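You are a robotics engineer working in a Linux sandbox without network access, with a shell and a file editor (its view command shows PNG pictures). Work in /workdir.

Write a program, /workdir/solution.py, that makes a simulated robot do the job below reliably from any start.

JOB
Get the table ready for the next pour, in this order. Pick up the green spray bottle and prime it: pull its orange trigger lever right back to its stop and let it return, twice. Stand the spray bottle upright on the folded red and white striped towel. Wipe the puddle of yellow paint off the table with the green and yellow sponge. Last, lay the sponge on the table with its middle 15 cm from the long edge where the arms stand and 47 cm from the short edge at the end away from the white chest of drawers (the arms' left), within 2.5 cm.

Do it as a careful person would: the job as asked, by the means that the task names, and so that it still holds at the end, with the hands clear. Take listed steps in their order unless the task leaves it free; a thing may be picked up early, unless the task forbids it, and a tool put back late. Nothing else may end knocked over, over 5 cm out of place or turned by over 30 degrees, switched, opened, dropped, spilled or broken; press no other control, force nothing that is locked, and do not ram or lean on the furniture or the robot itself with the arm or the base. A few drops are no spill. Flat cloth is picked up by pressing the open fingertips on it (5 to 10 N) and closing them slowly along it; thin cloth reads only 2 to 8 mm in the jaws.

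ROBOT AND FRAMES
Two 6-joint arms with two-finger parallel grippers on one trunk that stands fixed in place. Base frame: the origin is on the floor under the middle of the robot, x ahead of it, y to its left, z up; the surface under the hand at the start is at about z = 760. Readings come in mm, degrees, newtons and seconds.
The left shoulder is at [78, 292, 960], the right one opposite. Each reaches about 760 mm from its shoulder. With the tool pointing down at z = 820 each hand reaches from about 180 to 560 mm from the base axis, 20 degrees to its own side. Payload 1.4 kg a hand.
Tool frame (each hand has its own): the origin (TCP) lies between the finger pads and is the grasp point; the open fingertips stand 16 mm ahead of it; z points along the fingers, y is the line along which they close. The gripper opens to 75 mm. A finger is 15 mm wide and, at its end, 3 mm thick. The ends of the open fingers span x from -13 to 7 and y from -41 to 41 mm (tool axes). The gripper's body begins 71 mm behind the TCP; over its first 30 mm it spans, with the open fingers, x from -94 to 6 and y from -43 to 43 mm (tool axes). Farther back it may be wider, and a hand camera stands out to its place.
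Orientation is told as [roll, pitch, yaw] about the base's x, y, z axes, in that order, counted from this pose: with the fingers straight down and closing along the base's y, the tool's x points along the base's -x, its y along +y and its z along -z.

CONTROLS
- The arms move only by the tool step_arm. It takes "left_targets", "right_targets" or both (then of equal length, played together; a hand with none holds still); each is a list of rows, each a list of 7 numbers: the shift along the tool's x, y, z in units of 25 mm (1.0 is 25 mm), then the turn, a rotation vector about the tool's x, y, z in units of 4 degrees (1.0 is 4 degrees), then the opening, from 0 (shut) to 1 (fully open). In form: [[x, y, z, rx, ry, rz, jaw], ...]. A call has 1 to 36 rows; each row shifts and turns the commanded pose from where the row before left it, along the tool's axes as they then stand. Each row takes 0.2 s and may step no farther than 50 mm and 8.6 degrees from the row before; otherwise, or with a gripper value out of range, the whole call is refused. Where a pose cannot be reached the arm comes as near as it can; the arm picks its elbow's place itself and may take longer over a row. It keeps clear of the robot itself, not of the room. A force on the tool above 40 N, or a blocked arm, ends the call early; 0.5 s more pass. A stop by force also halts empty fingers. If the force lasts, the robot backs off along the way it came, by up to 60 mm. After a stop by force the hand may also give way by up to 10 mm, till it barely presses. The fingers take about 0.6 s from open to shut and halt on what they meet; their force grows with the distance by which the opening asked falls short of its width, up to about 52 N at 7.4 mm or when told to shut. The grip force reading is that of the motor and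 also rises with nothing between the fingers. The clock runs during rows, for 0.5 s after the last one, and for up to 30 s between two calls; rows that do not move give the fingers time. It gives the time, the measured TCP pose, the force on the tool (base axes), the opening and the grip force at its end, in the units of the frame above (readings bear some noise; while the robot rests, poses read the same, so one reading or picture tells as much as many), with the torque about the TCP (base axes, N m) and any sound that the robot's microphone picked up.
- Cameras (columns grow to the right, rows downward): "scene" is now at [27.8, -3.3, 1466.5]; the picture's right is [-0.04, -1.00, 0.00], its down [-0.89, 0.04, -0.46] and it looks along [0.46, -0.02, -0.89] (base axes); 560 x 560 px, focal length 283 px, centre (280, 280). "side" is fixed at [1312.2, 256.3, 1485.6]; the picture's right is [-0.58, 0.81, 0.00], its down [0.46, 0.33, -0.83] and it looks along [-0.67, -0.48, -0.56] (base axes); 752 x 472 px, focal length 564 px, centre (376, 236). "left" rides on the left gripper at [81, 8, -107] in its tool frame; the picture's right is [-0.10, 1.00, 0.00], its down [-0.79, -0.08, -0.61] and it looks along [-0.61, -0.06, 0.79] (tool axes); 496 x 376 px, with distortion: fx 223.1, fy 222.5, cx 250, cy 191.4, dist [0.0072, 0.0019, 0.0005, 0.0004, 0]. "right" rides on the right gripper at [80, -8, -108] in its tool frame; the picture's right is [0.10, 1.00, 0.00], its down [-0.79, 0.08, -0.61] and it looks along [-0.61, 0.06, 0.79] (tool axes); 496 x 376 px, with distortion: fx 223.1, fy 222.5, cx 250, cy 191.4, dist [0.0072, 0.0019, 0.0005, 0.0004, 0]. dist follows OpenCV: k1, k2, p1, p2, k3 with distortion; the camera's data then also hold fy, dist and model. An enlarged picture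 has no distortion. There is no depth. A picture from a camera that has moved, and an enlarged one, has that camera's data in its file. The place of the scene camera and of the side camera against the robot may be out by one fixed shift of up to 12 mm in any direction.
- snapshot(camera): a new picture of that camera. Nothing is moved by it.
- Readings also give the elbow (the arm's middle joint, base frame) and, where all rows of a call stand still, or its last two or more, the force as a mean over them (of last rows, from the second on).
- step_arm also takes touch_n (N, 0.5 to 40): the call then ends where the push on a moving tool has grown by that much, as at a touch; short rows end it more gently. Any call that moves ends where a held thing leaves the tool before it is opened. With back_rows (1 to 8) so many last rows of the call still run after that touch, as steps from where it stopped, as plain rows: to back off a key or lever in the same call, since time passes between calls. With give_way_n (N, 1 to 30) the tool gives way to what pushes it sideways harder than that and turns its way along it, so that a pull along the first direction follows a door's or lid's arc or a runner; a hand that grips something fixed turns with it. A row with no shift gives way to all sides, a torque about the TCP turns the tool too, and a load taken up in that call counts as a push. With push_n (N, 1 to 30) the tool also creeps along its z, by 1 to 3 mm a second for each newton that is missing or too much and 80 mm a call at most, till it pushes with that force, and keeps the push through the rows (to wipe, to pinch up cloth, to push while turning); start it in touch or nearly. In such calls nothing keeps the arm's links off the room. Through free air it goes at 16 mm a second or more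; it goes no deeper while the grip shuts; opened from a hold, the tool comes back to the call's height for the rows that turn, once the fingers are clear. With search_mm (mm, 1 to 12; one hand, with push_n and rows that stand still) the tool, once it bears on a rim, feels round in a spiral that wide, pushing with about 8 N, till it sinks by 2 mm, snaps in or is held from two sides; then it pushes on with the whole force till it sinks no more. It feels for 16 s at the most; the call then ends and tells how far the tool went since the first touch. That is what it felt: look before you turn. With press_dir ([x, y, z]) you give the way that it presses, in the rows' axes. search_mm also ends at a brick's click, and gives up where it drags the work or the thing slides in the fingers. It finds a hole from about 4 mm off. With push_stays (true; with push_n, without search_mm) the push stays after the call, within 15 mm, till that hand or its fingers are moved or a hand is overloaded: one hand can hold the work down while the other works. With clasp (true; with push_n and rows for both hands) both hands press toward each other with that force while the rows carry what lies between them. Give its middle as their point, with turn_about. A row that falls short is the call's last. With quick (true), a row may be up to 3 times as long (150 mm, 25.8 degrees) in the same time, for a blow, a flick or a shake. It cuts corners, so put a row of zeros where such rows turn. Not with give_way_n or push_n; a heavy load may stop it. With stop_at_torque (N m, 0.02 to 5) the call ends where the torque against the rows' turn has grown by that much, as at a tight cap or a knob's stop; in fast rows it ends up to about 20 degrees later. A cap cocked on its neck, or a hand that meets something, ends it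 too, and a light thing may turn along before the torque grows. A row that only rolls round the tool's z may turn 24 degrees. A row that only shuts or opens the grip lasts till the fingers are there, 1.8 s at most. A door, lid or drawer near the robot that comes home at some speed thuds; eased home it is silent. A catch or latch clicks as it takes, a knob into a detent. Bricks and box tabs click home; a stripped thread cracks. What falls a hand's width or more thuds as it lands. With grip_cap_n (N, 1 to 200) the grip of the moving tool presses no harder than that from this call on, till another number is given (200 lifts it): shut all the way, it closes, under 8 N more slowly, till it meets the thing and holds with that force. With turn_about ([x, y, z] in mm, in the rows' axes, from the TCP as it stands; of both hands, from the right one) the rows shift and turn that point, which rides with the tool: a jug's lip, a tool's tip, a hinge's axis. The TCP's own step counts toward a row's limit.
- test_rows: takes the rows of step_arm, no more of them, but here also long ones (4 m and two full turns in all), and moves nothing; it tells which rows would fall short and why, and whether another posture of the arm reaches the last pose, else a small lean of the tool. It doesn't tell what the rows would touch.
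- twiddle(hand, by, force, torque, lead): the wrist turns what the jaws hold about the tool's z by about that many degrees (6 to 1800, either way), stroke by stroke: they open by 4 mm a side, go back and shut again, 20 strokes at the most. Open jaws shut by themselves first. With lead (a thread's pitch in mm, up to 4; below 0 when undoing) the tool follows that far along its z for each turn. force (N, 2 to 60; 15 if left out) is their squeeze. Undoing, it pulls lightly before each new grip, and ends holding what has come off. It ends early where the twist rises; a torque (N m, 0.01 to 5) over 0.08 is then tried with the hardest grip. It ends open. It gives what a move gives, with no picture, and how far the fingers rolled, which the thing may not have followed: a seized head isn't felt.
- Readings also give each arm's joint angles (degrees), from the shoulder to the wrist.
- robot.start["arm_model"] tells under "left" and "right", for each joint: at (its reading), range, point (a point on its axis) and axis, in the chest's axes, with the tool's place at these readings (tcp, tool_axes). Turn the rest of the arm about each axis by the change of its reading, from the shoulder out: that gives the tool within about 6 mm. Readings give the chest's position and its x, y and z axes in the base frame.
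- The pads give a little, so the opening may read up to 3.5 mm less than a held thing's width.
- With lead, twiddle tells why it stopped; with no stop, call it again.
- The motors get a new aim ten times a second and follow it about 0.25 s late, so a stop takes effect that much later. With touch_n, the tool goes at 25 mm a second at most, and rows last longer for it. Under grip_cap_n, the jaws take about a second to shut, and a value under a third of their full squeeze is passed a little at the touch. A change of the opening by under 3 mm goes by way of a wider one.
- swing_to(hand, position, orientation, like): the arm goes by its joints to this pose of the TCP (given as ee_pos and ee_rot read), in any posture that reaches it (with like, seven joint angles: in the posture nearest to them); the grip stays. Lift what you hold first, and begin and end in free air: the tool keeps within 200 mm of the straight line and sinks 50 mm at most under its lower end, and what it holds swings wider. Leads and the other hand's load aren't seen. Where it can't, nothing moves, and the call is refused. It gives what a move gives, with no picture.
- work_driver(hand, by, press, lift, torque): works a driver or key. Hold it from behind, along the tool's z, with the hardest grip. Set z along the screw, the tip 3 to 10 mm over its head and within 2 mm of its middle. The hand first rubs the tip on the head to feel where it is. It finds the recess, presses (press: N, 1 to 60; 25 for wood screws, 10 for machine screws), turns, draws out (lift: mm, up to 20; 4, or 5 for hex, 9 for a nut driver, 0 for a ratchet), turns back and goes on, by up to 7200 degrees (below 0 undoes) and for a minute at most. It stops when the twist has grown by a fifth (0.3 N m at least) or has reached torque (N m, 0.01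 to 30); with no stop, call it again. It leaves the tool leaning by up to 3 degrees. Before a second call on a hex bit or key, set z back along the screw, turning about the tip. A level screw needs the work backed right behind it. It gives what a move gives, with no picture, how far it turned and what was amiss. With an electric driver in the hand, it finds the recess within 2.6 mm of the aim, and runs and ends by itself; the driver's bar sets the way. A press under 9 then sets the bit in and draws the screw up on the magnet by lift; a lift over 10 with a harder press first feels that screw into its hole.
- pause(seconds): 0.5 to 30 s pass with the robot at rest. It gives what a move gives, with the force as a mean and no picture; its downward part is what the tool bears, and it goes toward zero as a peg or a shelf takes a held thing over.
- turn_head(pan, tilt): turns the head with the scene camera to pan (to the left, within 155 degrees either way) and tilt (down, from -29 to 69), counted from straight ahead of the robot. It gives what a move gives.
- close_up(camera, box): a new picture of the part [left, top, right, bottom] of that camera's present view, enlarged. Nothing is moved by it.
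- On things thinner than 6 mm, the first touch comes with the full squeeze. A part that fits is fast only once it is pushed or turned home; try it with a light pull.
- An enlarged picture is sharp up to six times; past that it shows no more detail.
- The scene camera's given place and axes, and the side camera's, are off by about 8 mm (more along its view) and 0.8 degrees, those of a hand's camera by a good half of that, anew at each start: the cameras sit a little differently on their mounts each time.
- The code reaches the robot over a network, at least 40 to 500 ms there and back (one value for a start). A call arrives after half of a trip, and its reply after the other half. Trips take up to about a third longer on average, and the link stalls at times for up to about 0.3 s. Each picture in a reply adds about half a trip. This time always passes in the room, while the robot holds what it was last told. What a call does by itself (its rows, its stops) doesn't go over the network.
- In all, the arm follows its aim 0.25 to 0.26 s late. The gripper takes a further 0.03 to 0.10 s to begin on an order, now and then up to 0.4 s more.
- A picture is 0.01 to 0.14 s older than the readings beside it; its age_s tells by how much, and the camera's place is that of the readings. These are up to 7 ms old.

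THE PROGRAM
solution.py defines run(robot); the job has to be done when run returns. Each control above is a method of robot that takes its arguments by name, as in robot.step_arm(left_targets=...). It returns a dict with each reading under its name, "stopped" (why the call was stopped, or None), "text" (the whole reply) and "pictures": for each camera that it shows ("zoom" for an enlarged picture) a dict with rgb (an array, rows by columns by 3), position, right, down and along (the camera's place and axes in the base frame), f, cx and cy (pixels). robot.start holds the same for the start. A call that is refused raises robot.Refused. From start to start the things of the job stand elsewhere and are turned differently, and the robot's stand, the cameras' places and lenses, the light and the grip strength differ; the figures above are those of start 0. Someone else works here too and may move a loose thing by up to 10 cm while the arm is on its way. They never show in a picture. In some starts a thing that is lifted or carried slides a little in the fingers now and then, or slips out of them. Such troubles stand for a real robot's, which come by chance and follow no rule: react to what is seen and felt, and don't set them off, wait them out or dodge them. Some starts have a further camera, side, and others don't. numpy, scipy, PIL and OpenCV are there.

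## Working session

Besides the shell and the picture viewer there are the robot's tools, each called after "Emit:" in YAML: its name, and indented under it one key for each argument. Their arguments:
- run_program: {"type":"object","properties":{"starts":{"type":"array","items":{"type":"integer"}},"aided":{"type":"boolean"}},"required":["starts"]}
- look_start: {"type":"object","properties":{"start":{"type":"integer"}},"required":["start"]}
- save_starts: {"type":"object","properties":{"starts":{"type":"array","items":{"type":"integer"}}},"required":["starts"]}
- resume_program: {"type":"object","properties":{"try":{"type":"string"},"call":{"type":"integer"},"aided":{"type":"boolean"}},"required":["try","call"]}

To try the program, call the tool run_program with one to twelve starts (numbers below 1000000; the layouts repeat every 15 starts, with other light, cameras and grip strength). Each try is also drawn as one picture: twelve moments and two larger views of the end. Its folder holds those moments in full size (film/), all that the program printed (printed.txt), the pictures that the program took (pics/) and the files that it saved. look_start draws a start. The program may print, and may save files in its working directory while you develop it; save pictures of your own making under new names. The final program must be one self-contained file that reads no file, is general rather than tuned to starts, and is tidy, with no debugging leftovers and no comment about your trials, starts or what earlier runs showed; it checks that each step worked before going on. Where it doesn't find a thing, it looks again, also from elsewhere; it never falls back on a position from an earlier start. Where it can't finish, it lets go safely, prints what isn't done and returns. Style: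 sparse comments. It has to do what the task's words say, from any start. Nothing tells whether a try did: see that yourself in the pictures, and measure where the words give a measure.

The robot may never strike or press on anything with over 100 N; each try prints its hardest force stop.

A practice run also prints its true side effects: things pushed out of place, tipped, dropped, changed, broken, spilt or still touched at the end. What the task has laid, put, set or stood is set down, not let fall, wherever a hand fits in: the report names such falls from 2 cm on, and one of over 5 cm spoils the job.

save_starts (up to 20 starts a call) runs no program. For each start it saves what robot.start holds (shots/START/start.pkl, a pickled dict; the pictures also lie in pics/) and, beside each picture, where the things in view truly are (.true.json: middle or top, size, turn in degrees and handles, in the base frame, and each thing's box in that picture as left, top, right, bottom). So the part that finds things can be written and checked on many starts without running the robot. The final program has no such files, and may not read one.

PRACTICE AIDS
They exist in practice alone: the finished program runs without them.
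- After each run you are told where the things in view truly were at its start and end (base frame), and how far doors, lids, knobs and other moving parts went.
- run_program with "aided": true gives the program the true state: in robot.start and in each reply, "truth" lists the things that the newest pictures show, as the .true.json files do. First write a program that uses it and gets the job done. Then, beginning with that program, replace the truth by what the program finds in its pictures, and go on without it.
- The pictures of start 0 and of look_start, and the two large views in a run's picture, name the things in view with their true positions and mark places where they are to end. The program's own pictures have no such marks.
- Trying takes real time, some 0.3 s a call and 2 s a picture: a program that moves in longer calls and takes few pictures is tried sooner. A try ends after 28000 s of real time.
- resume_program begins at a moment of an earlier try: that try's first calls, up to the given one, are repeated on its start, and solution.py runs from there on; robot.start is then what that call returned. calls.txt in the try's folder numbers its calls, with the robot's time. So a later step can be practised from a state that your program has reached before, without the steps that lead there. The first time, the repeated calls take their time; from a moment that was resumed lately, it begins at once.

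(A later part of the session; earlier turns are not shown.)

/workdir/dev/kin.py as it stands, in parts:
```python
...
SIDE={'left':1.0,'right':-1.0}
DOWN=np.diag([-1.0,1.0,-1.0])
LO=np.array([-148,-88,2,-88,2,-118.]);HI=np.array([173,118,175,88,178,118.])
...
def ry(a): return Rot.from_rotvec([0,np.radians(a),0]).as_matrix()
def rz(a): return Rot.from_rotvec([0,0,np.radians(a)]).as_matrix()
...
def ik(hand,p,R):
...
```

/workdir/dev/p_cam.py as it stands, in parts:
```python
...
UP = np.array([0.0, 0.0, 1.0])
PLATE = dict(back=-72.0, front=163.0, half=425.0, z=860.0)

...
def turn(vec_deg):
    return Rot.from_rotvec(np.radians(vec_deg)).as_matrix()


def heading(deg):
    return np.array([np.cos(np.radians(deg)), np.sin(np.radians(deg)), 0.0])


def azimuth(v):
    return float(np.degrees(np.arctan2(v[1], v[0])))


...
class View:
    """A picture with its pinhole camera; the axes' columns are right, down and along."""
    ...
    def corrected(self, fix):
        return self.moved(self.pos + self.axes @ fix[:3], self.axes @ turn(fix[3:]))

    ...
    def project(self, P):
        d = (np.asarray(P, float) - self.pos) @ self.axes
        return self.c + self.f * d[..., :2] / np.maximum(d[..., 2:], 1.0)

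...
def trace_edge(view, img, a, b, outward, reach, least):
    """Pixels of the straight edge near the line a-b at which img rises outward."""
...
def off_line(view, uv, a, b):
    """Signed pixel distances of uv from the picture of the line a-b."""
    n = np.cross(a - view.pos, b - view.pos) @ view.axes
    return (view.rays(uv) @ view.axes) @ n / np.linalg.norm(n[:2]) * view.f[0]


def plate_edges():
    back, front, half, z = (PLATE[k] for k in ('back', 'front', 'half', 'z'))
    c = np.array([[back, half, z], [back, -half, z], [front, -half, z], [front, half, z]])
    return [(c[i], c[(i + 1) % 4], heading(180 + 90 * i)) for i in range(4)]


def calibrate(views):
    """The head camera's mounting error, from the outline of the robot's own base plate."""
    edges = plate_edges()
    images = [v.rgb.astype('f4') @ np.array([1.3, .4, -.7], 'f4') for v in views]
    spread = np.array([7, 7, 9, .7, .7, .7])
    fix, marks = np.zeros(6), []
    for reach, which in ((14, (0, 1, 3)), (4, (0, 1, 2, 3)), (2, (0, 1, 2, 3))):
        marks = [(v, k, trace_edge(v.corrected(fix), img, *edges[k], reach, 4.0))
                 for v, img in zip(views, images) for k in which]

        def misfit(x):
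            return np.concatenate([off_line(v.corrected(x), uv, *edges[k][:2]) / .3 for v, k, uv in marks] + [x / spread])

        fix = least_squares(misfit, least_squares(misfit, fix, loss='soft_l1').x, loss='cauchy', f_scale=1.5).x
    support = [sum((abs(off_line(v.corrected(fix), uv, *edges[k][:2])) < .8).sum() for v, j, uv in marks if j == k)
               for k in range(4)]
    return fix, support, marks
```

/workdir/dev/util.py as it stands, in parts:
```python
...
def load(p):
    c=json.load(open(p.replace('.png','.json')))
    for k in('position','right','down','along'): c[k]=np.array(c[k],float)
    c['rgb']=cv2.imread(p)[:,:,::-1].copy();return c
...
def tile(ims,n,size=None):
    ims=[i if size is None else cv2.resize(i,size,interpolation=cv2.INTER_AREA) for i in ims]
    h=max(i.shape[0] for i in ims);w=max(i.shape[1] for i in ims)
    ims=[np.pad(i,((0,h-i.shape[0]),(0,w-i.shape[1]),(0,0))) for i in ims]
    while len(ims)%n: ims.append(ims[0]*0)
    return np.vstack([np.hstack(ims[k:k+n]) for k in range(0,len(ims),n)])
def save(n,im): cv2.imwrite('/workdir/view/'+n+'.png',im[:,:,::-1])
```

View /workdir/view/a.png

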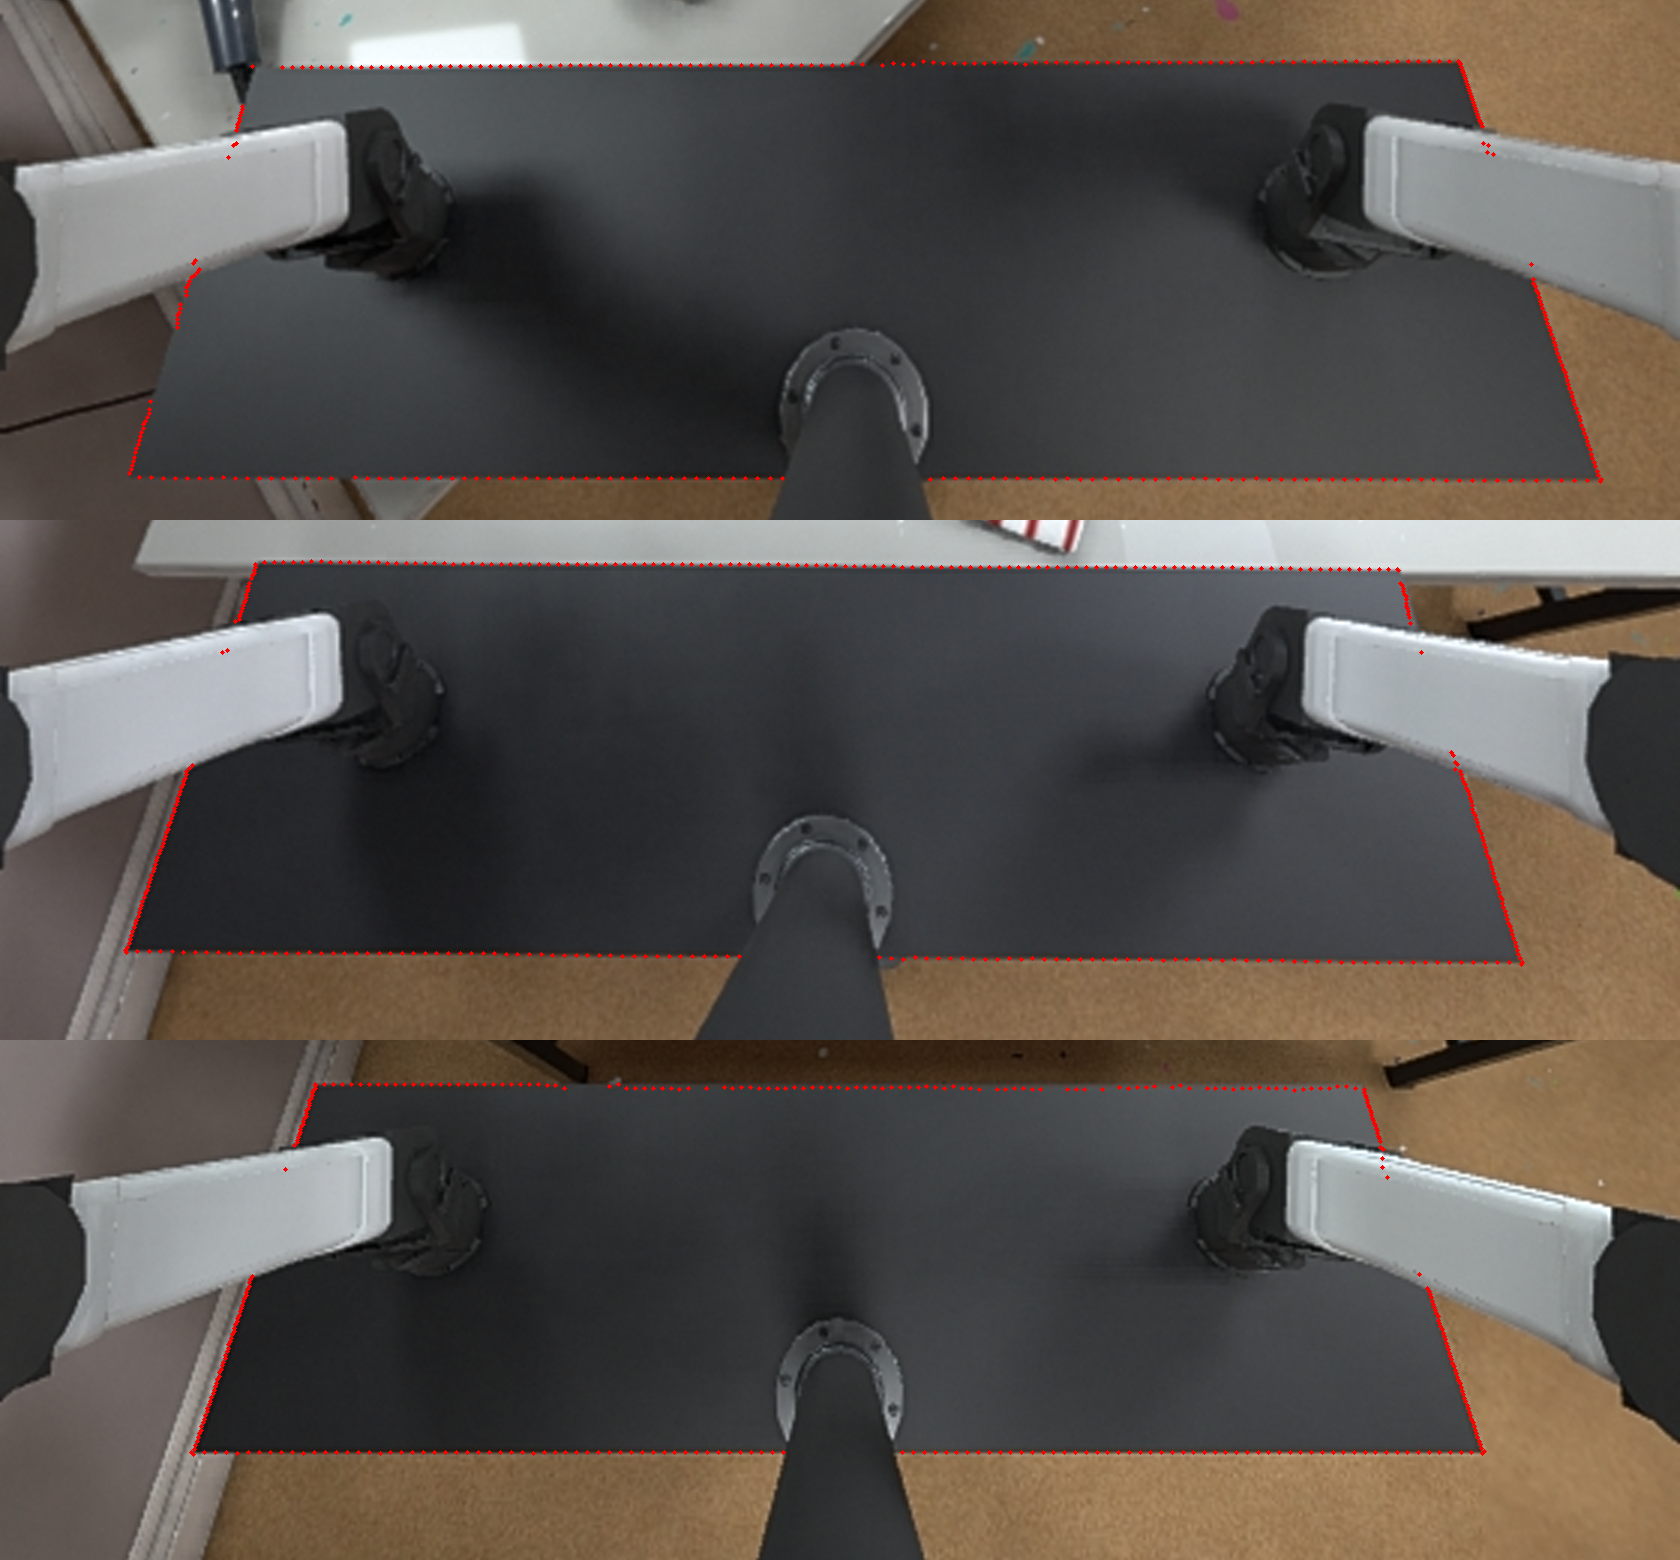

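```bash
cd /workdir/dev; cat > t7.py <<'E'
from p_cam import *
import p_cam,pickle,glob,util,time
np.set_printoptions(precision=2,suppress=True,linewidth=170)
S={s:pickle.load(open(f'../runs/003_start{s}/survey.pkl','rb')) for s in (0,1,2,3,5,6,7,8,9,10,11,13)}
M=[]
for s,d in S.items():
    m=[]
    for k in('scene','left'):
        v=View(d[k]);f,n,mm=calibrate([View(d['scene'])])
        img=v.rgb.astype('f4')@np.array([.6,.4,0.],'f4');E=plate_edges()
        m+=[(v,j,trace_edge(v.corrected(f),img,*E[j],7,5.)) for j in range(4)]
    M.append(m)
spread=np.array([7,7,9,.7,.7,.7])
for views in(4,8):
  x=np.zeros(3+6*len(M));x[:3]=[-72,163,425];W=None
  def res(x):
    PLATE.update(back=x[0],front=x[1],half=x[2]);E=plate_edges()
    return np.concatenate([off_line(v.corrected(x[3+6*i:9+6*i]),uv,*E[k][:2]) for i,m in enumerate(M) for v,k,uv in m[:views]])
  w=1.0
  for sc in(2,1,.5,.3,.3):
    x=least_squares(lambda x:np.r_[res(x)*w/.5,(x[3:].reshape(-1,6)/spread).ravel()],x,x_scale='jac',max_nfev=4).x
    r=res(x);w=1/np.sqrt(1+(r/sc)**2)
  print(x[:3],np.median(abs(r)));print(x[3:].reshape(-1,6));print(x[3:].reshape(-1,6).std(0))
  E=plate_edges()
  for i,m in enumerate(M): print(i,np.array([np.median(off_line(v.corrected(x[3+6*i:9+6*i]),uv,*E[k][:2])) if len(uv) else 0 for v,k,uv in m]))
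E
python3 t7.py
```

```text
[-74.78 163.79 427.47] 0.08914753423882645
[[  1.77   0.52  -1.29  -0.51  -0.83   0.51]
 [  6.64   3.83  -4.17   0.37  -0.69  -0.04]
 [ -0.62  -2.71   8.64  -0.23   0.53   0.59]
 [  0.47  -4.04   2.17  -0.57   0.03  -0.49]
 [ -1.8   -4.95  -2.44   0.2   -1.11  -0.75]
 [  5.07   5.47   4.95   0.28  -0.38   0.36]
 [ -2.87  -7.92  21.01  -0.63   0.16  -0.23]
 [  5.91   2.53   2.55   0.3    0.46  -0.33]
 [ 10.68   5.93  -3.16  -0.49  -0.14  -0.26]
 [  9.3   -4.7   -2.64  -0.28   0.93  -0.75]
 [  6.45   2.44  -9.24  -0.15  -0.2    0.46]
 [  1.56   4.48 -13.66   0.92   0.25  -0.82]]
[4.22 4.52 8.49 0.46 0.57 0.5 ]
0 [-0.02  0.01 -0.01  0.02 -2.66  0.    1.99  2.73]
1 [-0.02  0.   -0.02  0.01 -1.97  0.    1.55  0.87]
2 [-0.01  0.    0.03  0.   -0.18 -4.01  0.    2.  ]
3 [ 0.03 -0.02  0.06 -0.04  0.81  0.   -0.58  2.94]
4 [-0.   -0.01 -0.09  0.    1.99 -3.56 -1.44  2.88]
5 [-0.02  0.01 -0.21 -0.02 -1.2   1.48  0.49 -0.69]
6 [ 0.   -0.    0.02  0.   -0.09 -3.61  0.    2.  ]
7 [-0.01  0.    0.    0.01 -1.37  2.56  0.    0.04]
8 [ 0.03 -0.01  0.02 -0.01 -2.67  8.57  2.05  0.3 ]
9 [ 0.01  0.01 -0.29  0.   -0.98  3.08  0.17  2.23]
10 [-0.04  0.01 -0.02  0.03 -2.46 -2.06  1.82  7.18]
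11 [ 0.01  0.01  0.   -0.01 -1.71  1.05  0.   -0.32]
[-77.9  160.46 427.63] 0.23984499174634255
[[-20.52   5.76  -3.92  -0.35   0.42  -0.1 ]
 [ -9.98   5.85  -5.42   0.23   0.26  -0.46]
 [ -5.06 -12.42  15.49  -1.63   0.74   0.38]
 [  3.34  -5.54   3.64  -1.05  -0.1   -0.41]
 [ 16.03 -10.85   2.14  -0.76  -2.    -0.07]
 [ -9.52  12.88   0.23   0.81   0.36  -0.18]
 [ -6.85 -15.    26.13  -1.75   0.36  -0.41]
 [-11.3    6.68   0.03   0.46   1.34  -0.97]
 [-12.27  11.8   -6.19  -0.25   1.13  -0.9 ]
 [ -3.28 -13.24   3.29  -1.53   1.54  -1.27]
 [-13.32  -1.73  -5.35  -0.99   0.82  -0.16]
 [-16.83  10.94 -17.37   1.31   1.19  -1.5 ]]
[ 9.28 10.17 10.61  0.96  0.89  0.53]
0 [ 0.76 -0.1  -0.6   0.19 -0.39  0.    0.23  2.37]
1 [ 0.75 -0.08 -0.24  0.03 -0.48  0.    0.42  0.42]
2 [ 0.03  0.07 -0.49 -0.23 -0.09 -0.62  0.    0.4 ]
3 [ 0.02 -0.    0.   -0.48 -0.02  0.   -0.04  1.5 ]
4 [ 0.05  0.02  0.79 -0.32 -0.03 -2.23  0.11  1.12]
5 [-0.   -0.02 -0.72  0.2  -0.03  2.76 -0.38 -0.54]
6 [ 0.03 -0.02 -0.32 -0.21 -0.17 -0.95  0.    0.42]
7 [-0.   -0.03  0.    0.12 -0.03  4.32  0.   -0.2 ]
8 [ 0.68 -0.38 -0.31  0.08 -0.35 11.19  0.39 -0.01]
9 [ 0.02 -0.17 -1.33 -0.21 -0.07  6.18 -1.63  0.35]
10 [ 0.28 -0.53 -0.46 -0.03 -0.79  0.46  0.27  5.98]
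11 [-0.02 -0.02  0.    0.17 -0.04  2.92  0.   -0.29]
```

```bash
cd /workdir/dev; cat > t8.py <<'E'
from p_cam import *
import p_cam,pickle,glob,util,time
np.set_printoptions(precision=2,suppress=True,linewidth=170)
PLATE.update(back=-74.8,front=163.8,half=427.5)
S={s:pickle.load(open(f'../runs/003_start{s}/survey.pkl','rb')) for s in (0,1,2,3,5,6,7,8,9,10,11,13)}
E=plate_edges();spread=np.array([5,5,9,.5,.5,.5])
for s,d in S.items():
    out=[]
    f=calibrate([View(d['scene'])])[0]
    for k in('scene','left'):
        v=View(d[k]);img=v.rgb.astype('f4')@np.array([.6,.4,0.],'f4');x=f.copy()
        for reach in(9,4,3):
            m=[(j,trace_edge(v.corrected(x),img,*E[j],reach,5.)) for j in range(4)];w=1
            res=lambda x:np.concatenate([off_line(v.corrected(x),uv,*E[j][:2]) for j,uv in m])
            for sc in(2,1,.5,.3,.3):
                x=least_squares(lambda x:np.r_[res(x)*w/.5,x/spread],x,x_scale=spread).x;w=1/np.sqrt(1+(res(x)/sc)**2)
        out.append((x,np.r_[v.axes@x[:3],v.axes@x[3:]],np.median(abs(res(x)))))
    print(s,'cam',out[1][0]-out[0][0],'base',out[1][1]-out[0][1],round(out[1][2],2))
E
python3 t8.py
```

```text
0 cam [ 0.6   6.72 -3.96  0.08  0.13 -0.05] base [-4.99 -5.42  0.35 -0.52  0.32 -0.01] 0.07
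1 cam [ 1.37  2.68 -1.66 -0.09 -0.08  0.07] base [ 2.82 -4.66  0.21  0.13  0.53 -0.02] 0.08
2 cam [ 4.2   3.01 -1.71 -0.06  0.07 -0.06] base [-1.72 -2.    0.1  -0.19 -0.14  0.02] 0.06
3 cam [ 5.55  3.3  -1.47  0.04  0.09 -0.03] base [-0.16 -4.08 -0.25 -0.32 -0.33 -0.01] 0.07
5 cam [8.88 3.85 1.01 0.16 0.   0.02] base [-0.11 -7.76 -2.7   0.12  0.2  -0.02] 0.08
6 cam [-5.11 -4.54  0.57 -0.41  0.12 -0.12] base [ 3.6   6.11  1.64 -0.3   0.56  0.05] 0.08
7 cam [ 9.48  6.12 -3.56  0.24 -0.22  0.21] base [-4.98 -2.97  0.27  0.09 -0.27 -0.08] 0.06
8 cam [  2.68 -16.55   9.46  -0.43   0.07  -0.61] base [21.97  9.74 -0.58 -0.3  -0.04  0.5 ] 0.25
9 cam [ 0.96  3.05 -0.71 -0.1  -0.25  0.08] base [ 5.14 -4.44 -0.8  -0.13  0.13  0.05] 0.08
10 cam [ 1.12  5.28  5.31 -0.07 -0.11  0.05] base [ 3.04  0.86 -7.17  0.13 -0.64  0.  ] 0.05
11 cam [ 1.34  5.13 -2.95  0.   -0.08  0.05] base [ 0.61 -7.06  0.18 -0.08  0.24 -0.01] 0.07
13 cam [-5.14 -4.56  2.37 -0.59  0.06 -0.1 ] base [5.31 1.53 0.05 0.22 0.33 0.07] 0.08
```

```bash
cd /workdir/dev; python3 - <<'E'
s=open('p_cam.py').read()
s=s[:s.index('def calibrate')]
s=s.replace("PLATE = dict(back=-72.0, front=163.0, half=425.0, z=860.0)","PLATE = dict(back=-74.8, front=163.8, half=427.5, z=860.0)")
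s+='''def robust_fit(misfit, x, spread, scales):
    """Least squares about the prior x +- spread, with outliers weighted down step by step."""
    x0, weight = np.array(x, float), 1.0
    for scale in scales:
        x = least_squares(lambda y: np.r_[misfit(y) * weight / .5, (y - x0) / spread], x, x_scale=spread).x
        weight = 1 / np.sqrt(1 + (misfit(x) / scale) ** 2)
    return x


def calibrate(view, prior=np.zeros(6), spread=(7, 7, 11, .6, .6, .6)):
    """The head camera's pose error, from the outline of the robot's own base plate."""
    edges, spread = plate_edges(), np.array(spread, float)
    warm = view.rgb.astype('f4') @ np.array([1.3, .4, -.7], 'f4')
    plain = view.rgb.astype('f4') @ np.array([.6, .4, 0], 'f4')
    fix = prior
    for img, reach, which in ((warm, 15, (0, 1, 3)), (warm, 5, range(4)), (plain, 2, range(4))):
        marks = {k: trace_edge(view.corrected(fix), img, *edges[k], reach, 5.0) for k in which}

        def misfit(x):
            return np.concatenate([off_line(view.corrected(x), uv, *edges[k][:2]) for k, uv in marks.items()])

        fix = robust_fit(misfit, prior, spread, (2, 1, .5, .3, .3))
    support = [int((abs(off_line(view.corrected(fix), marks[k], *edges[k][:2])) < .5).sum()) for k in range(4)]
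    return fix, support
'''
open('p_cam.py','w').write(s)
E
cat > t9.py <<'E'
from p_cam import *
import p_cam,pickle,glob,util,time
np.set_printoptions(precision=2,suppress=True,linewidth=170)
S={s:pickle.load(open(f'../runs/003_start{s}/survey.pkl','rb')) for s in (0,1,2,3,5,6,7,8,9,10,11,13)}
def warp(v,o,a,b,ra,rb,s):
    A,B=np.meshgrid(np.arange(ra[0],ra[1],s)+s/2,np.arange(rb[1],rb[0],-s)-s/2)
    uv=v.project(np.array(o)+A[...,None]*np.array(a)+B[...,None]*np.array(b)).astype('f4')-.5
    return cv2.remap(v.rgb,uv[...,0],uv[...,1],cv2.INTER_CUBIC)
ims=[];CAL={}
for s,d in S.items():
    v=View(d['scene']);f,n=calibrate(v);v2=View(d['left']);f2,n2=calibrate(v2,f,(7,7,7,.05,.05,.05));print(s,f,n,f2-f,n2)
    CAL[s]=(f,f2)
    t=d['truth']['table front edge'];u=heading(t['yaw']);nn=heading(t['yaw']+90);o=np.array(t['top'])-120*nn-920*u
    a=warp(v.corrected(f),o,u*5,nn,(-10,260),(-40,40),.7);b=warp(v2.corrected(f2),o,nn*3,u,(-10,260),(-40,40),.7);c=warp(v.corrected(f),o,nn*3,u,(-10,260),(-40,40),.7)
    for im in(a,b,c): im[57,::8]=(255,0,0);im[57,1::8]=(255,0,0)
    ims+=[a,b,c]
util.save('a',util.tile(ims,3));pickle.dump(CAL,open('cal.pkl','wb'))
E
python3 t9.py
```

```text
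0 [ 1.62  0.55 -1.39 -0.5  -0.82  0.51] [105, 75, 111, 26] [ 2.24  5.9  -3.74 -0.01  0.    0.  ] [60, 0, 108, 9]
1 [ 6.71  3.73 -4.21  0.37 -0.7  -0.04] [101, 72, 109, 43] [ 0.34  3.72 -2.01  0.   -0.01  0.02] [61, 13, 110, 47]
2 [-1.32 -4.14  9.6  -0.39  0.56  0.57] [110, 53, 19, 73] [ 5.41  3.34 -2.28  0.    0.   -0.01] [85, 17, 1, 72]
3 [ 0.64 -3.94  2.01 -0.56  0.02 -0.49] [107, 76, 116, 32] [ 6.81  2.88 -1.4  -0.01  0.01  0.  ] [60, 20, 117, 32]
5 [-3.49 -4.96 -2.49  0.2  -1.02 -0.81] [108, 68, 13, 72] [ 8.94  2.15  1.27  0.01 -0.01  0.02] [76, 3, 20, 68]
6 [ 4.77  5.45  4.92  0.27 -0.36  0.34] [108, 64, 22, 75] [-2.77  0.39 -0.77 -0.   -0.01  0.01] [80, 5, 2, 69]
7 [-2.91 -7.76 20.84 -0.61  0.16 -0.24] [110, 66, 27, 73] [ 5.02  3.11 -1.64 -0.01 -0.    0.02] [75, 9, 6, 73]
8 [ 8.29  2.69  2.44  0.31  0.34 -0.24] [105, 52, 18, 71] [-1.98  2.43 -0.93 -0.01 -0.01  0.01] [83, 7, 1, 71]
9 [10.67  5.88 -3.17 -0.49 -0.14 -0.26] [108, 52, 120, 71] [-1.94  3.76 -1.6  -0.   -0.02 -0.  ] [71, 0, 119, 71]
10 [ 8.81 -4.64 -2.73 -0.28  0.95 -0.77] [107, 65, 0, 74] [ 1.43  5.03  1.97 -0.01 -0.01 -0.  ] [67, 3, 0, 67]
11 [ 6.53  3.04 -9.68 -0.08 -0.2   0.46] [108, 53, 120, 76] [ 0.2   5.2  -2.72  0.01 -0.01  0.02] [77, 15, 120, 63]
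13 [  4.31   4.76 -13.89   0.95   0.12  -0.72] [107, 57, 12, 72] [-2.63  2.07 -1.44 -0.   -0.01 -0.01] [66, 9, 0, 65]
```

View /workdir/view/a.png

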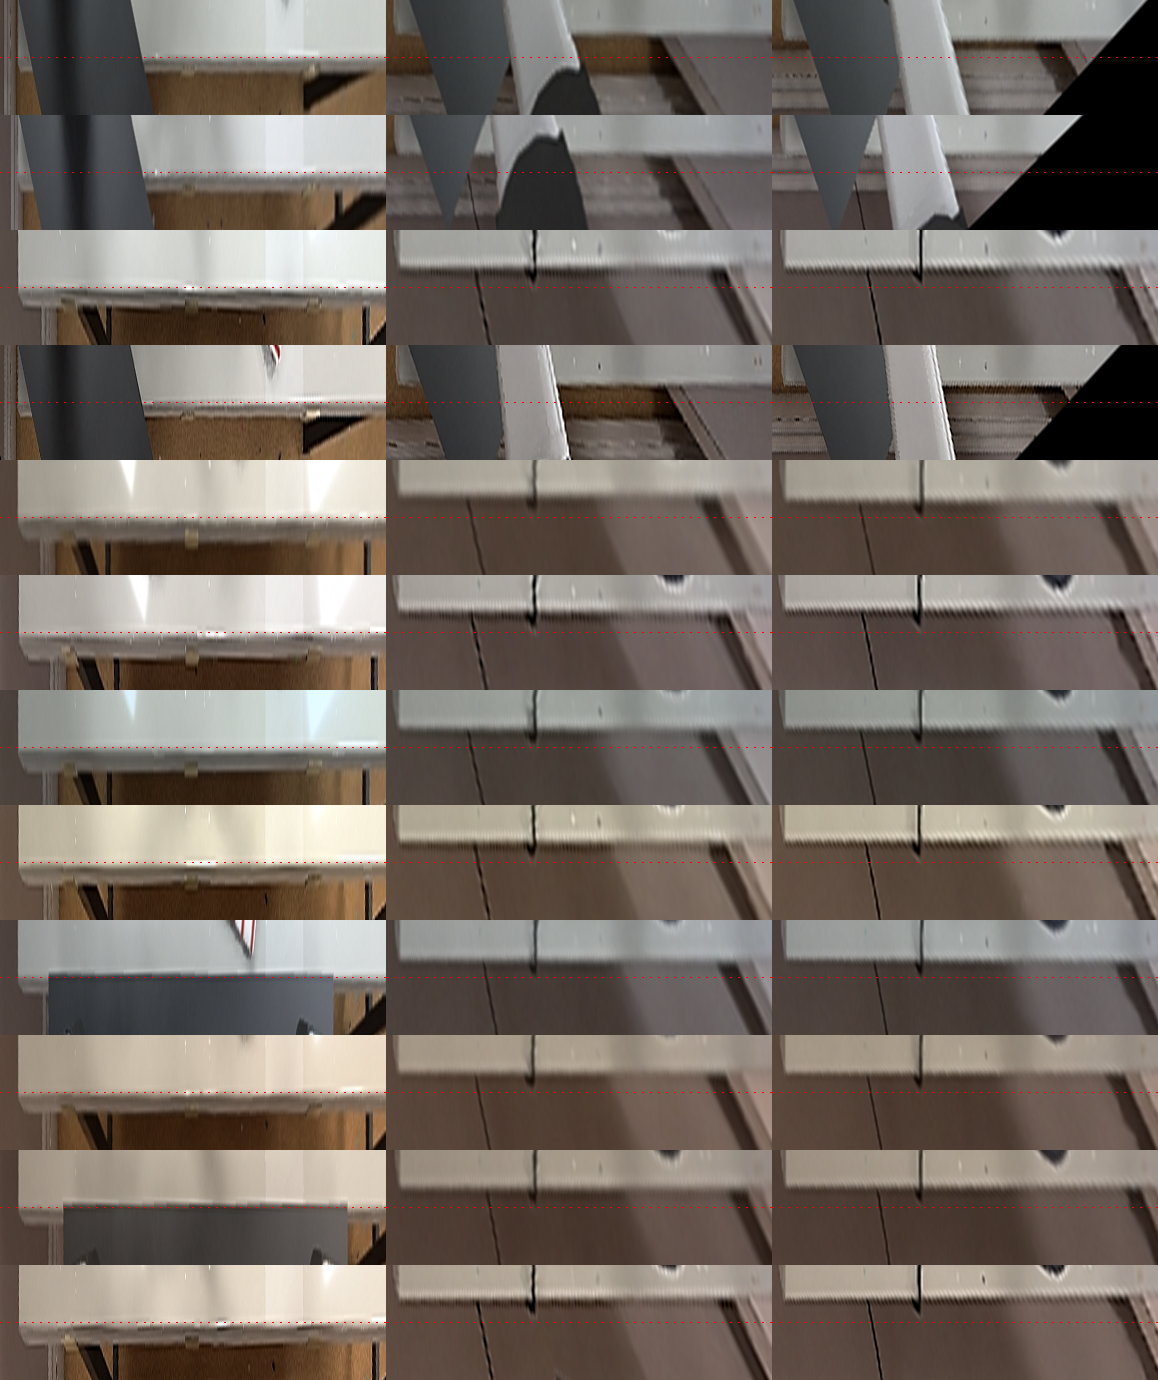

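```bash
cd /workdir/dev; cat > t10.py <<'E'
import pickle,util
S={s:pickle.load(open(f'../runs/003_start{s}/survey.pkl','rb')) for s in (0,2,5,7,8,11)}
util.save('a',util.tile([S[s][k]['rgb'] for k in('bottle','sponge','towel') for s in S],6,(280,280)))
E
python3 t10.py
```

```text
(no output)
```

View /workdir/view/a.png

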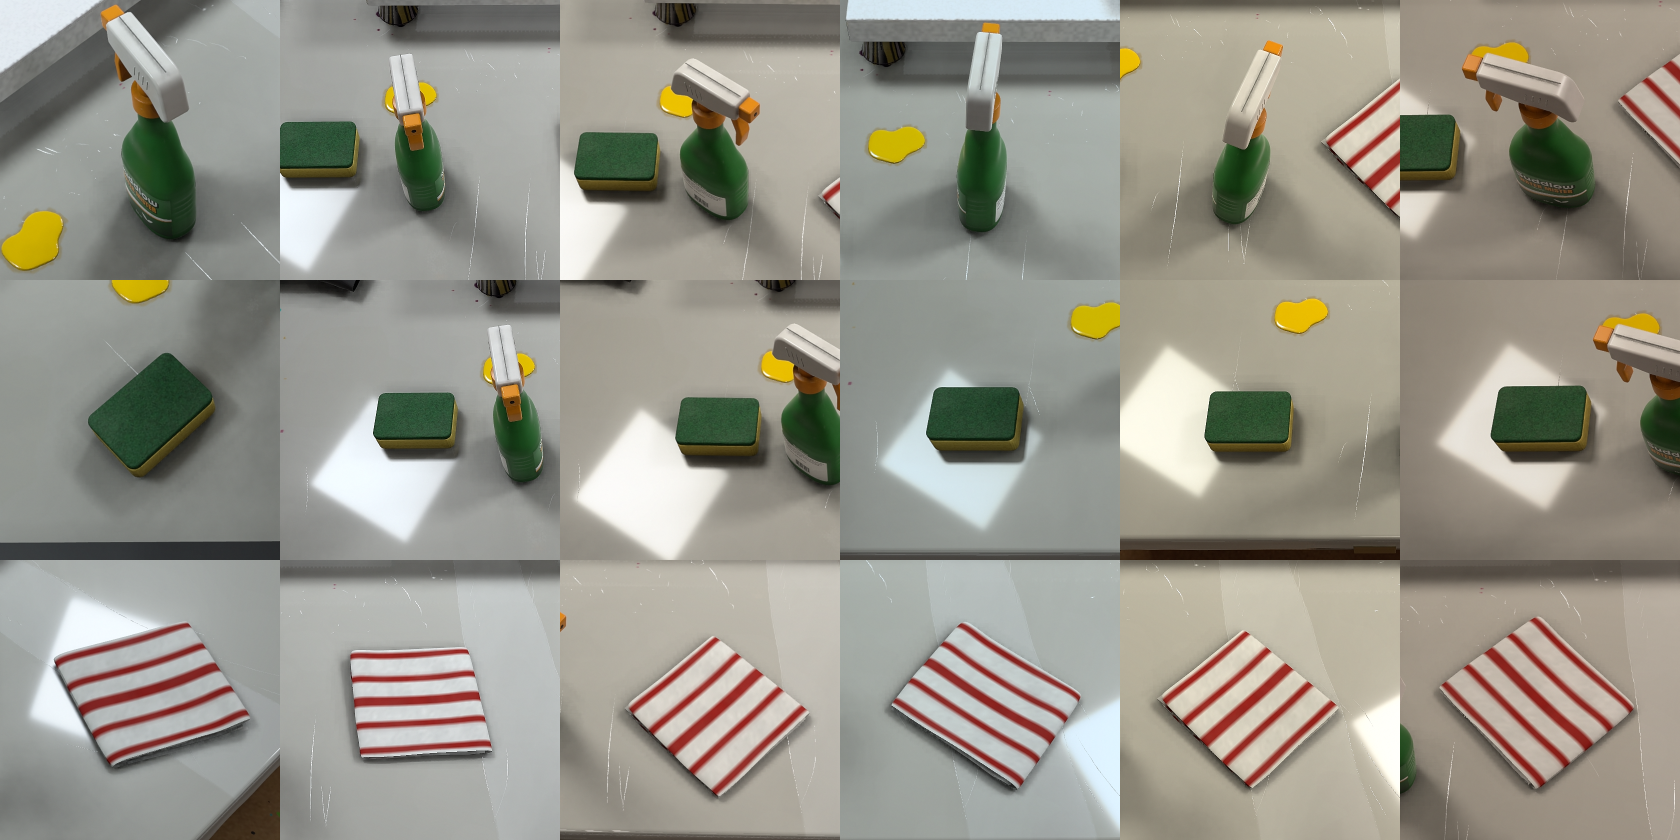

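```bash
cd /workdir/dev; cat > t11.py <<'E'
from kin import *
import json
def heading(d): return np.array([np.cos(np.radians(d)),np.sin(np.radians(d)),0])
def tool(az,tilt): return rz(az)@ry(-tilt)@DOWN
def stretch(h,p,R):
    q=ik(h,p,R);return -99 if q is None else min((q-LO-[0,0,25,0,0,0]).min(),(HI-q).min())
for s in range(15):
    T={t['name']:t for c in('scene','side') for t in json.load(open(f'../shots/{s}/pics/000_{c}.true.json'))['things']}
    b=T['small spray bottle'];psi=b['yaw']+180;e=heading(psi);g=np.array(b['centre'])-4*e;g[2]=966
    t=np.array(T['folded tea towel']['centre']);t[2]=983
    row=[]
    for tilt in(0,15,30,45,60,75):
        m=[min(stretch('right',g+d,tool(az,tilt)) for d in([0,0,0],[0,0,55],-70*tool(az,tilt)[:,2])) for az in(psi,psi+180)]
        pl=max(min(stretch('right',t+[0,0,z],tool(az,tilt)) for z in(0,45)) for az in range(-90,91,10))
        row.append('%4d,%4d|%4d'%(*m,pl))
    print('%2d'%s,'  '.join(row))
for x in(340,380,420):
  for tilt in(30,45,60,75):
    print(x,tilt,ik('right',[x,0,1021],tool(45,tilt)),ik('left',[x+10,10,983],tool(-45,90)))
E
python3 t11.py
```

```text
 0  -99, -99| -99   -99, -99| -99   -99, -99| -99    37, -99|  23    63, -99|  54    44, -99|  64
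 1  -99, -99| -99   -99, -99| -99   -99, -99| -99   -99, -99|  -4   -99, -99|  44   -99, -99|  65
 2  -99, -99|  -3   -99, -99|  11   -99,   0|  33   -99,  39|  55   -99,  43|  47   -99,  32|  34
 3  -99, -99| -99   -99, -99| -99   -99,  19| -99   -99,  48|  39   -99,  56|  65   -99,  40|  60
 4  -99, -99| -11   -99, -99|   6   -99, -99|  32   -99, -99|  55   -99, -99|  50    -1, -99|  39
 5  -99, -99|  -5   -99, -99|  10   -99,  12|  33   -99,  49|  55   -99,  57|  49   -99,  37|  34
 6  -99, -99|  -5   -99, -99|  11   -99, -99|  33   -99, -99|  55   -99, -99|  47   -99, -99|  34
 7  -99, -99|  -6   -99, -99|  10   -99, -99|  33    25, -99|  55    39, -99|  48    28, -99|  33
 8  -10,  -4|  -1     0, -17|  14     8, -99|  33    12, -99|  51    11, -99|  43    -1, -99|  28
 9  -99, -99|   1   -99, -99|  15   -99,  17|  31   -99,  39|  41   -99,  39|  35   -99,  26|  22
10  -99, -99|   0   -99, -99|  15   -99,  -5|  33   -99,   8|  47   -99,  16|  40   -99,  13|  25
11  -99, -41|  -5   -99, -99|   9    27, -99|  32    52, -99|  55    50, -99|  50    31, -99|  35
12  -99, -99|   1   -99, -99|  15   -99,   0|  32   -99,  39|  45   -99,  44|  37   -99,  33|  24
13  -44, -99|  -6   -99, -99|   7   -99,  28|  32   -99,  54|  55   -99,  48|  49   -99,  29|  39
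14  -99, -15| -99    -8, -99| -99    15, -99|  23    32, -99|  52    33, -99|  64    18, -99|  50
340 30 [47.2 12.8 83.3 53.9 91.1  1.9] [ 45.   -1.7 156.8 -65.1  90.   -0. ]
340 45 [ 47.5  -0.1 104.3  30.8  91.8   1.8] [ 45.   -1.7 156.8 -65.1  90.   -0. ]
340 60 [ 47.8  -9.7 122.8   6.9  92.4   1.4] [ 45.   -1.7 156.8 -65.1  90.   -0. ]
340 75 [ 48.1 -14.4 139.1 -19.6  93.    0.8] [ 45.   -1.7 156.8 -65.1  90.   -0. ]
380 30 [42.9 19.5 74.7 55.9 89.  -1.8] [ 39.1   4.6 150.2 -64.8  84.1  -0. ]
380 45 [42.7  6.  97.9 31.1 88.4 -1.6] [ 39.1   4.6 150.2 -64.8  84.1  -0. ]
380 60 [ 42.4  -3.4 117.3   6.2  87.8  -1.3] [ 39.1   4.6 150.2 -64.8  84.1  -0. ]
380 75 [ 42.2  -7.7 133.8 -21.1  87.3  -0.7] [ 39.1   4.6 150.2 -64.8  84.1  -0. ]
420 30 [39.3 27.3 63.5 59.3 87.1 -5. ] [ 34.3  10.6 142.9 -63.5  79.3  -0. ]
420 45 [38.6 12.7 90.  32.5 85.5 -4.5] [ 34.3  10.6 142.9 -63.5  79.3  -0. ]
420 60 [ 38.    3.2 110.6   6.4  83.9  -3.5] [ 34.3  10.6 142.9 -63.5  79.3  -0. ]
420 75 [ 37.4  -0.8 127.4 -21.5  82.6  -2. ] [ 34.3  10.6 142.9 -63.5  79.3  -0. ]
```

```bash
cd /workdir/dev; cat > t12.py <<'E'
from kin import *
def heading(d): return np.array([np.cos(np.radians(d)),np.sin(np.radians(d)),0])
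def tool(az,tilt): return rz(az)@ry(-tilt)@DOWN
def stretch(h,p,R):
    q=ik(h,p,R);return -99 if q is None else min((q-LO-[0,0,25,0,0,0]).min(),(HI-q).min())
for x in(260,330,400,450,500,550,600):
  out=[]
  for y in(-100,0,100):
    s=''
    for psi in range(-90,90,10):
        g=np.array([x,y,966.])
        m=[max(min(stretch(h,g+d,tool(az,t)) for d in([0,0,0],[0,0,25],-55*tool(az,t)[:,2])) for az in(psi,psi+180) for t in(30,45,60,75,85)) for h in SIDE]
        s+='.LRB'[int(m[0]>3)+2*int(m[1]>3)]
    out.append(s)
  print(x,'   '.join(out))
E
python3 t12.py
```

```text
260 BBBBLLBBBBRRRRBBBB   BBBBBLLBBBBBRRBBBB   BBBBBLLLLBBBBRRBBB
330 BBBLLBBBBBBRRRRBBB   BBBBLLLBBBBBRRRBBB   BBBBLLLLBBBBBBRRBB
400 BBLLLBBBBBBRRRRRBB   BBBLLLLBBBBBRRRRBB   BBBLLLLLBBBBBBRRRB
450 BLLLLBBBBBBBRRRRBB   BBLLLLBBBBBBBRRRRB   BBBLLLLBBBBBBBRRRR
500 BLLLLBBBBBBBRRRRRB   BBLLLLBBBBBBBRRRRB   BBLLLLLBBBBBBBRRRR
550 LLLLLBBBBBBBRRRRRB   BLLLLLBBBBBBBRRRRR   RBLLLLLBBBBBBBRRRR
600 LLLLLBBBBBBRRRRRRR   BLLLLLBBBBBBBRRRRR   RLLLLLLLBBBBBBRRRR
```

```bash
cd /workdir/dev; cat > p_arm.py <<'E'


SIDE = {'left': 1.0, 'right': -1.0}
DOWN = np.diag([-1.0, 1.0, -1.0])
AHEAD = np.array([[0, 0, 1.0], [0, 1, 0], [-1, 0, 0]])
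JOINT_LO = np.array([-148, -88, 25, -88, 2, -118.0])
JOINT_HI = np.array([173, 118, 175, 88, 178, 118.0])
JAW_MM = 75.0


def rx(deg):
    return turn([deg, 0, 0])


def ry(deg):
    return turn([0, deg, 0])


def rz(deg):
    return turn([0, 0, deg])


def rotvec(R):
    return np.degrees(Rot.from_matrix(R).as_rotvec())


def tool(az, tilt):
    """Tool axes with the fingers swung from straight down by tilt toward az, closing level."""
    return rz(az) @ ry(-tilt) @ DOWN


def joints_for(hand, p, R):
    s = SIDE[hand]
    w = p - 166.3 * R[:, 2] - 44 * R[:, 0] - [60, 300 * s, 960]
    az = azimuth(w)
    M = rz(-az) @ R @ AHEAD.T
    pitch = np.degrees(np.arctan2(-M[2, 0], M[0, 0]))
    yaw = np.degrees(np.arcsin(np.clip(M[1, 0], -1, 1)))
    X = (ry(pitch) @ rz(yaw)).T @ M
    u = np.hypot(w[0], w[1]) - 20 - 74 * np.cos(np.radians(pitch))
    v = w[2] + 74 * np.sin(np.radians(pitch))
    d, upper, fore = np.hypot(u, v), 264.0, np.hypot(245, 60)
    if not 30 < d < upper + fore - 1:
        return None
    shoulder = np.degrees(np.arctan2(u, v) - np.arccos((upper ** 2 + d * d - fore ** 2) / (2 * upper * d)))
    elbow = 180 - np.degrees(np.arccos((upper ** 2 + fore ** 2 - d * d) / (2 * upper * fore)) - np.arctan2(60, 245))
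    roll = np.degrees(np.arctan2(X[2, 1], X[1, 1]))
    return np.array([-s * az, shoulder, elbow, pitch - shoulder - elbow + 90, 90 + s * yaw, -s * roll])


def slack(hand, p, R):
    """Degrees left to the nearest joint limit at this pose; negative out of reach."""
    q = joints_for(hand, p, R)
    return -99.0 if q is None else min((q - JOINT_LO).min(), (JOINT_HI - q).min())


class Arm:
    """One arm, with the pose it was last told (aim) and the latest readings."""

    def __init__(self, robot, hand):
        self.robot, self.hand, self.jaw = robot, hand, 1.0
        self.read(robot.start)
        self.aim = (self.p.copy(), self.R.copy())

    def read(self, reply):
        h = self.hand
        self.p = np.array(reply[h + '_ee_pos'], float)
        self.R = Rot.from_euler('xyz', reply[h + '_ee_rot'], degrees=True).as_matrix() @ DOWN
        self.opening = reply[h + '_opening']
        self.force = np.array(reply.get(h + '_mean force', reply[h + '_ft_force']), float)
        self.stopped, self.reply = reply['stopped'], reply

    def swing(self, p, R):
        q = joints_for(self.hand, p, R)
        self.read(self.robot.swing_to(
            hand=self.hand, position=[float(v) for v in p],
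            orientation=Rot.from_matrix(R @ DOWN).as_euler('xyz', degrees=True).tolist(),
            like=[q[0], q[1], 0.0, *q[2:]]))
        self.aim = (self.p.copy(), self.R.copy()) if self.stopped else (np.array(p, float), R.copy())

    def send(self, poses, **options):
        """Plays one row for each (position, axes, jaw)."""
        for first in range(0, len(poses), 36):
            (p, R), rows = self.aim, []
            for p1, R1, jaw in poses[first:first + 36]:
                rows.append([*((p1 - p) @ R / 25).tolist(), *(rotvec(R.T @ R1) / 4).tolist(), float(jaw)])
                p, R = p1, R1
            self.read(self.robot.step_arm(**{self.hand + '_targets': rows}, **options))
            self.aim, self.jaw = (p, R), jaw
            if self.stopped:
                self.aim = (self.p.copy(), self.R.copy())
                return False
        return True

    def path(self, stations, step=25.0, rest=0):
        (p, R), poses = self.aim, []
        for p1, R1 in stations:
            w = rotvec(R.T @ R1)
            n = max(1, int(np.ceil(max(np.linalg.norm(p1 - p) / step, np.linalg.norm(w) / min(step / 4, 8)))))
            poses += [(p + (p1 - p) * k / n, R @ turn(w * k / n), self.jaw) for k in range(1, n + 1)]
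            p, R = np.array(p1, float), R1
        return poses + poses[-1:] * rest

    def move(self, p, R=None, step=25.0, rest=0, **options):
        return self.send(self.path([(p, self.aim[1] if R is None else R)], step, rest), **options)

    def shift(self, d, step=25.0, **options):
        return self.move(self.aim[0] + d, step=step, **options)

    def settle(self, p, R, within=1.5, tries=4):
        """Leads the aim on until the soft joints have truly come to the pose."""
        for _ in range(tries):
            d, w = p - self.p, rotvec(R @ self.R.T)
            if np.linalg.norm(d) < within and np.linalg.norm(w) < 1.0:
                break
            if not self.move(self.aim[0] + .8 * d, turn(.8 * w) @ self.aim[1], rest=1):
                return False
        return True

    def grip(self, jaw, rows=2, **options):
        return self.send([(*self.aim, jaw)] * rows, **options)
E
cat > e3.py <<'E'

import pickle
np.set_printoptions(precision=1,suppress=True,linewidth=170)
def run(robot):
    out={}
    T={t['name']:t for t in robot.start['truth']}
    A={h:Arm(robot,h) for h in SIDE};L,Rr=A['left'],A['right']
    def st(tag,a): print(tag,a.reply['time_s'],a.stopped,'err',a.p-a.aim[0],rotvec(a.R@a.aim[1].T),'F',a.force,'open',a.opening,a.reply[a.hand+'_grasp_force'])
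    def snap(name,cam,box=None):
        r=robot.snapshot(camera=cam) if box is None else robot.close_up(camera=cam,box=box)
        out[name]=dict(pic=r['pictures'][cam if box is None else 'zoom'],truth=r['truth'],arms={h:(a.p,a.R,a.opening) for h,a in A.items()})
        pickle.dump(out,open('exp.pkl','wb'));return View(out[name]['pic'])
    def zoom(name,v,P,w=50):
        u=np.clip(v.project(P),w,560-w);snap(name,'scene',[int(u[0]-w),int(u[1]-w),int(u[0]+w),int(u[1]+w)])
    for h,a in A.items(): a.swing(np.array([385,357*SIDE[h],1205.]),tool(10*SIDE[h],60))
    robot.turn_head(pan=0,tilt=62);v=snap('scene','scene')
    b=T['small spray bottle'];psi=b['yaw']+180;e=heading(psi);o=np.array(b['centre'])-8.5*e;o[2]=760
    zoom('bottle',v,o+[0,0,112])
    g=o+[0,0,206]+3*e
    az=max((psi,psi+180),key=lambda a:slack('right',g,tool(a,55)));R=tool(az,55)
    Rr.swing(g-110*R[:,2]+[0,0,20],R);st('swing',Rr);snap('r110','right')
    Rr.move(g-65*R[:,2],R);st('pre',Rr);Rr.settle(g-65*R[:,2],R);st('settle',Rr);snap('r65','right')
    Rr.move(g,R,step=15);Rr.settle(g,R);st('at',Rr);snap('r0','right');zoom('s0',v,g)
    Rr.grip(0,5);st('grip',Rr);snap('rg','right');zoom('sg',v,o+[0,0,130])
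    Rr.shift([0,0,55],step=12,rest=3);st('lift',Rr);snap('rl','right')
    gp=np.array([390,0,1021.]);R=tool(42,55);Rr.move(gp,R,step=20);Rr.settle(gp,R);st('prime',Rr)
    zoom('sp',v,gp-[0,0,90],60)
    e=heading(42 if az==psi else 222);c=gp-3*e+15*e+[0,0,-38];R=tool(-48,90)
    L.swing(c-110*R[:,2],R);st('L',L);snap('l110','left');snap('l110z','left',[130,120,370,376])
    L.move(c-50*R[:,2],R);L.settle(c-50*R[:,2],R);st('L',L);snap('l50','left');zoom('sp2',v,gp-[0,0,40],60)
    snap('side','side');s=View(out['side']['pic']);u=s.project(c);snap('sidez','side',[int(u[0]-120),int(u[1]-75),int(u[0]+120),int(u[1]+75)])
E
cat p_cam.py p_arm.py e3.py > ../solution.py
```

```text
(no output)
```

Emit:
run_program:
  starts: [5]
  aided: true

```text
start 5: the program ran to its end; ended at 28 s after 34 calls; force stops 0; side effects: sprayer is still touched; sponge was laid on the spill, not wiped over it; picture: runs/004_start5/film.png
truly, at the start (base frame, mm): small spray bottle middle [431.0, 46.0, 872.0], turned 52.0 degrees; small spray bottle trigger middle [412.0, 22.0, 940.0], turned to -0.0 degrees (shut 0.0, open 20.0); folded tea towel middle [433.0, -177.0, 768.0], turned -138.0 degrees; sponge middle [473.0, 173.0, 776.0]; table front edge top [405.0, -300.0, 760.0], turned -90.0 degrees
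truly, at the end (base frame, mm): small spray bottle middle [385.0, -5.0, 923.0], turned 42.0 degrees; small spray bottle trigger middle [363.0, -26.0, 992.0], turned to -0.0 degrees (shut 0.0, open 20.0); folded tea towel middle [433.0, -177.0, 768.0], turned -138.0 degrees; sponge middle [473.0, 173.0, 776.0]; table front edge top [405.0, -300.0, 760.0], turned -90.0 degrees; stand cup middle [738.0, 123.0, 786.0], turned -80.0 degrees
truly, parts that move: small spray bottle trigger turns from 0 (shut) to 20 (open) degrees: -0 at the start, -0 to -0 on the way, -0 at the end
swing 5.7 None err [ 1.  -0.7  7.9] [ 0.8 -0.8 -0.6] F [ 0.1 -0.6  3.1] open 75.3 0.1
pre 7.1 None err [-0.6 -1.4  4.6] [ 0.3 -0.4  0.1] F [-0.6 -1.5  1. ] open 75.3 0.1
settle 8.2 None err [-0.7 -1.7  2.5] [ 0.1 -0.2  0.2] F [-0.7 -2.3  0.7] open 75.3 0.1
at 11.1 None err [-2.  -3.6 -0.3] [-0.3  0.5  0.3] F [-2.2 -3.8 -0.9] open 75.3 0.0
grip 13.6 None err [-0.4 -1.7  2.1] [ 0.1 -0.1  0.2] F [-1.6 -1.7  0.5] open 24.0 54.5
lift 16.2 None err [-11.5 -12.7 -38.9] [-4.8  5.1 -0.1] F [-3.1 -3.7 -8.3] open 24.0 54.9
prime 22.2 None err [-12.8 -11.4 -51. ] [-6.6  7.2 -0.1] F [ 1.9  1.7 -6.4] open 24.0 55.6
L 24.3 None err [ 2.3 -0.5 -0.2] [0.  0.6 0.2] F [ 2.3 -1.5  0.6] open 74.7 0.0
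L 27.2 None err [-1.7  1.2 -2.9] [ 0.3  0.4 -0.1] F [-1.4  2.1  0.5] open 74.7 0.0
```

```bash
cd /workdir/dev; cat > show.py <<'E'
import pickle,util,sys,cv2,numpy as np
d=pickle.load(open(sys.argv[1],'rb'));ims=[]
for k in sys.argv[3:]:
    im=d[k]['pic']['rgb'];s=min(420/im.shape[1],330/im.shape[0]);im=cv2.resize(im,None,fx=s,fy=s,interpolation=cv2.INTER_AREA);cv2.putText(im,k,(3,16),0,.6,(255,255,0),2);ims.append(im)
util.save('a',util.tile(ims,int(sys.argv[2])))
E
python3 show.py ../runs/004_start5/exp.pkl 4 r110 r65 r0 rg s0 sg sp sp2 l110 l110z l50 sidez
```

```text
(no output)
```

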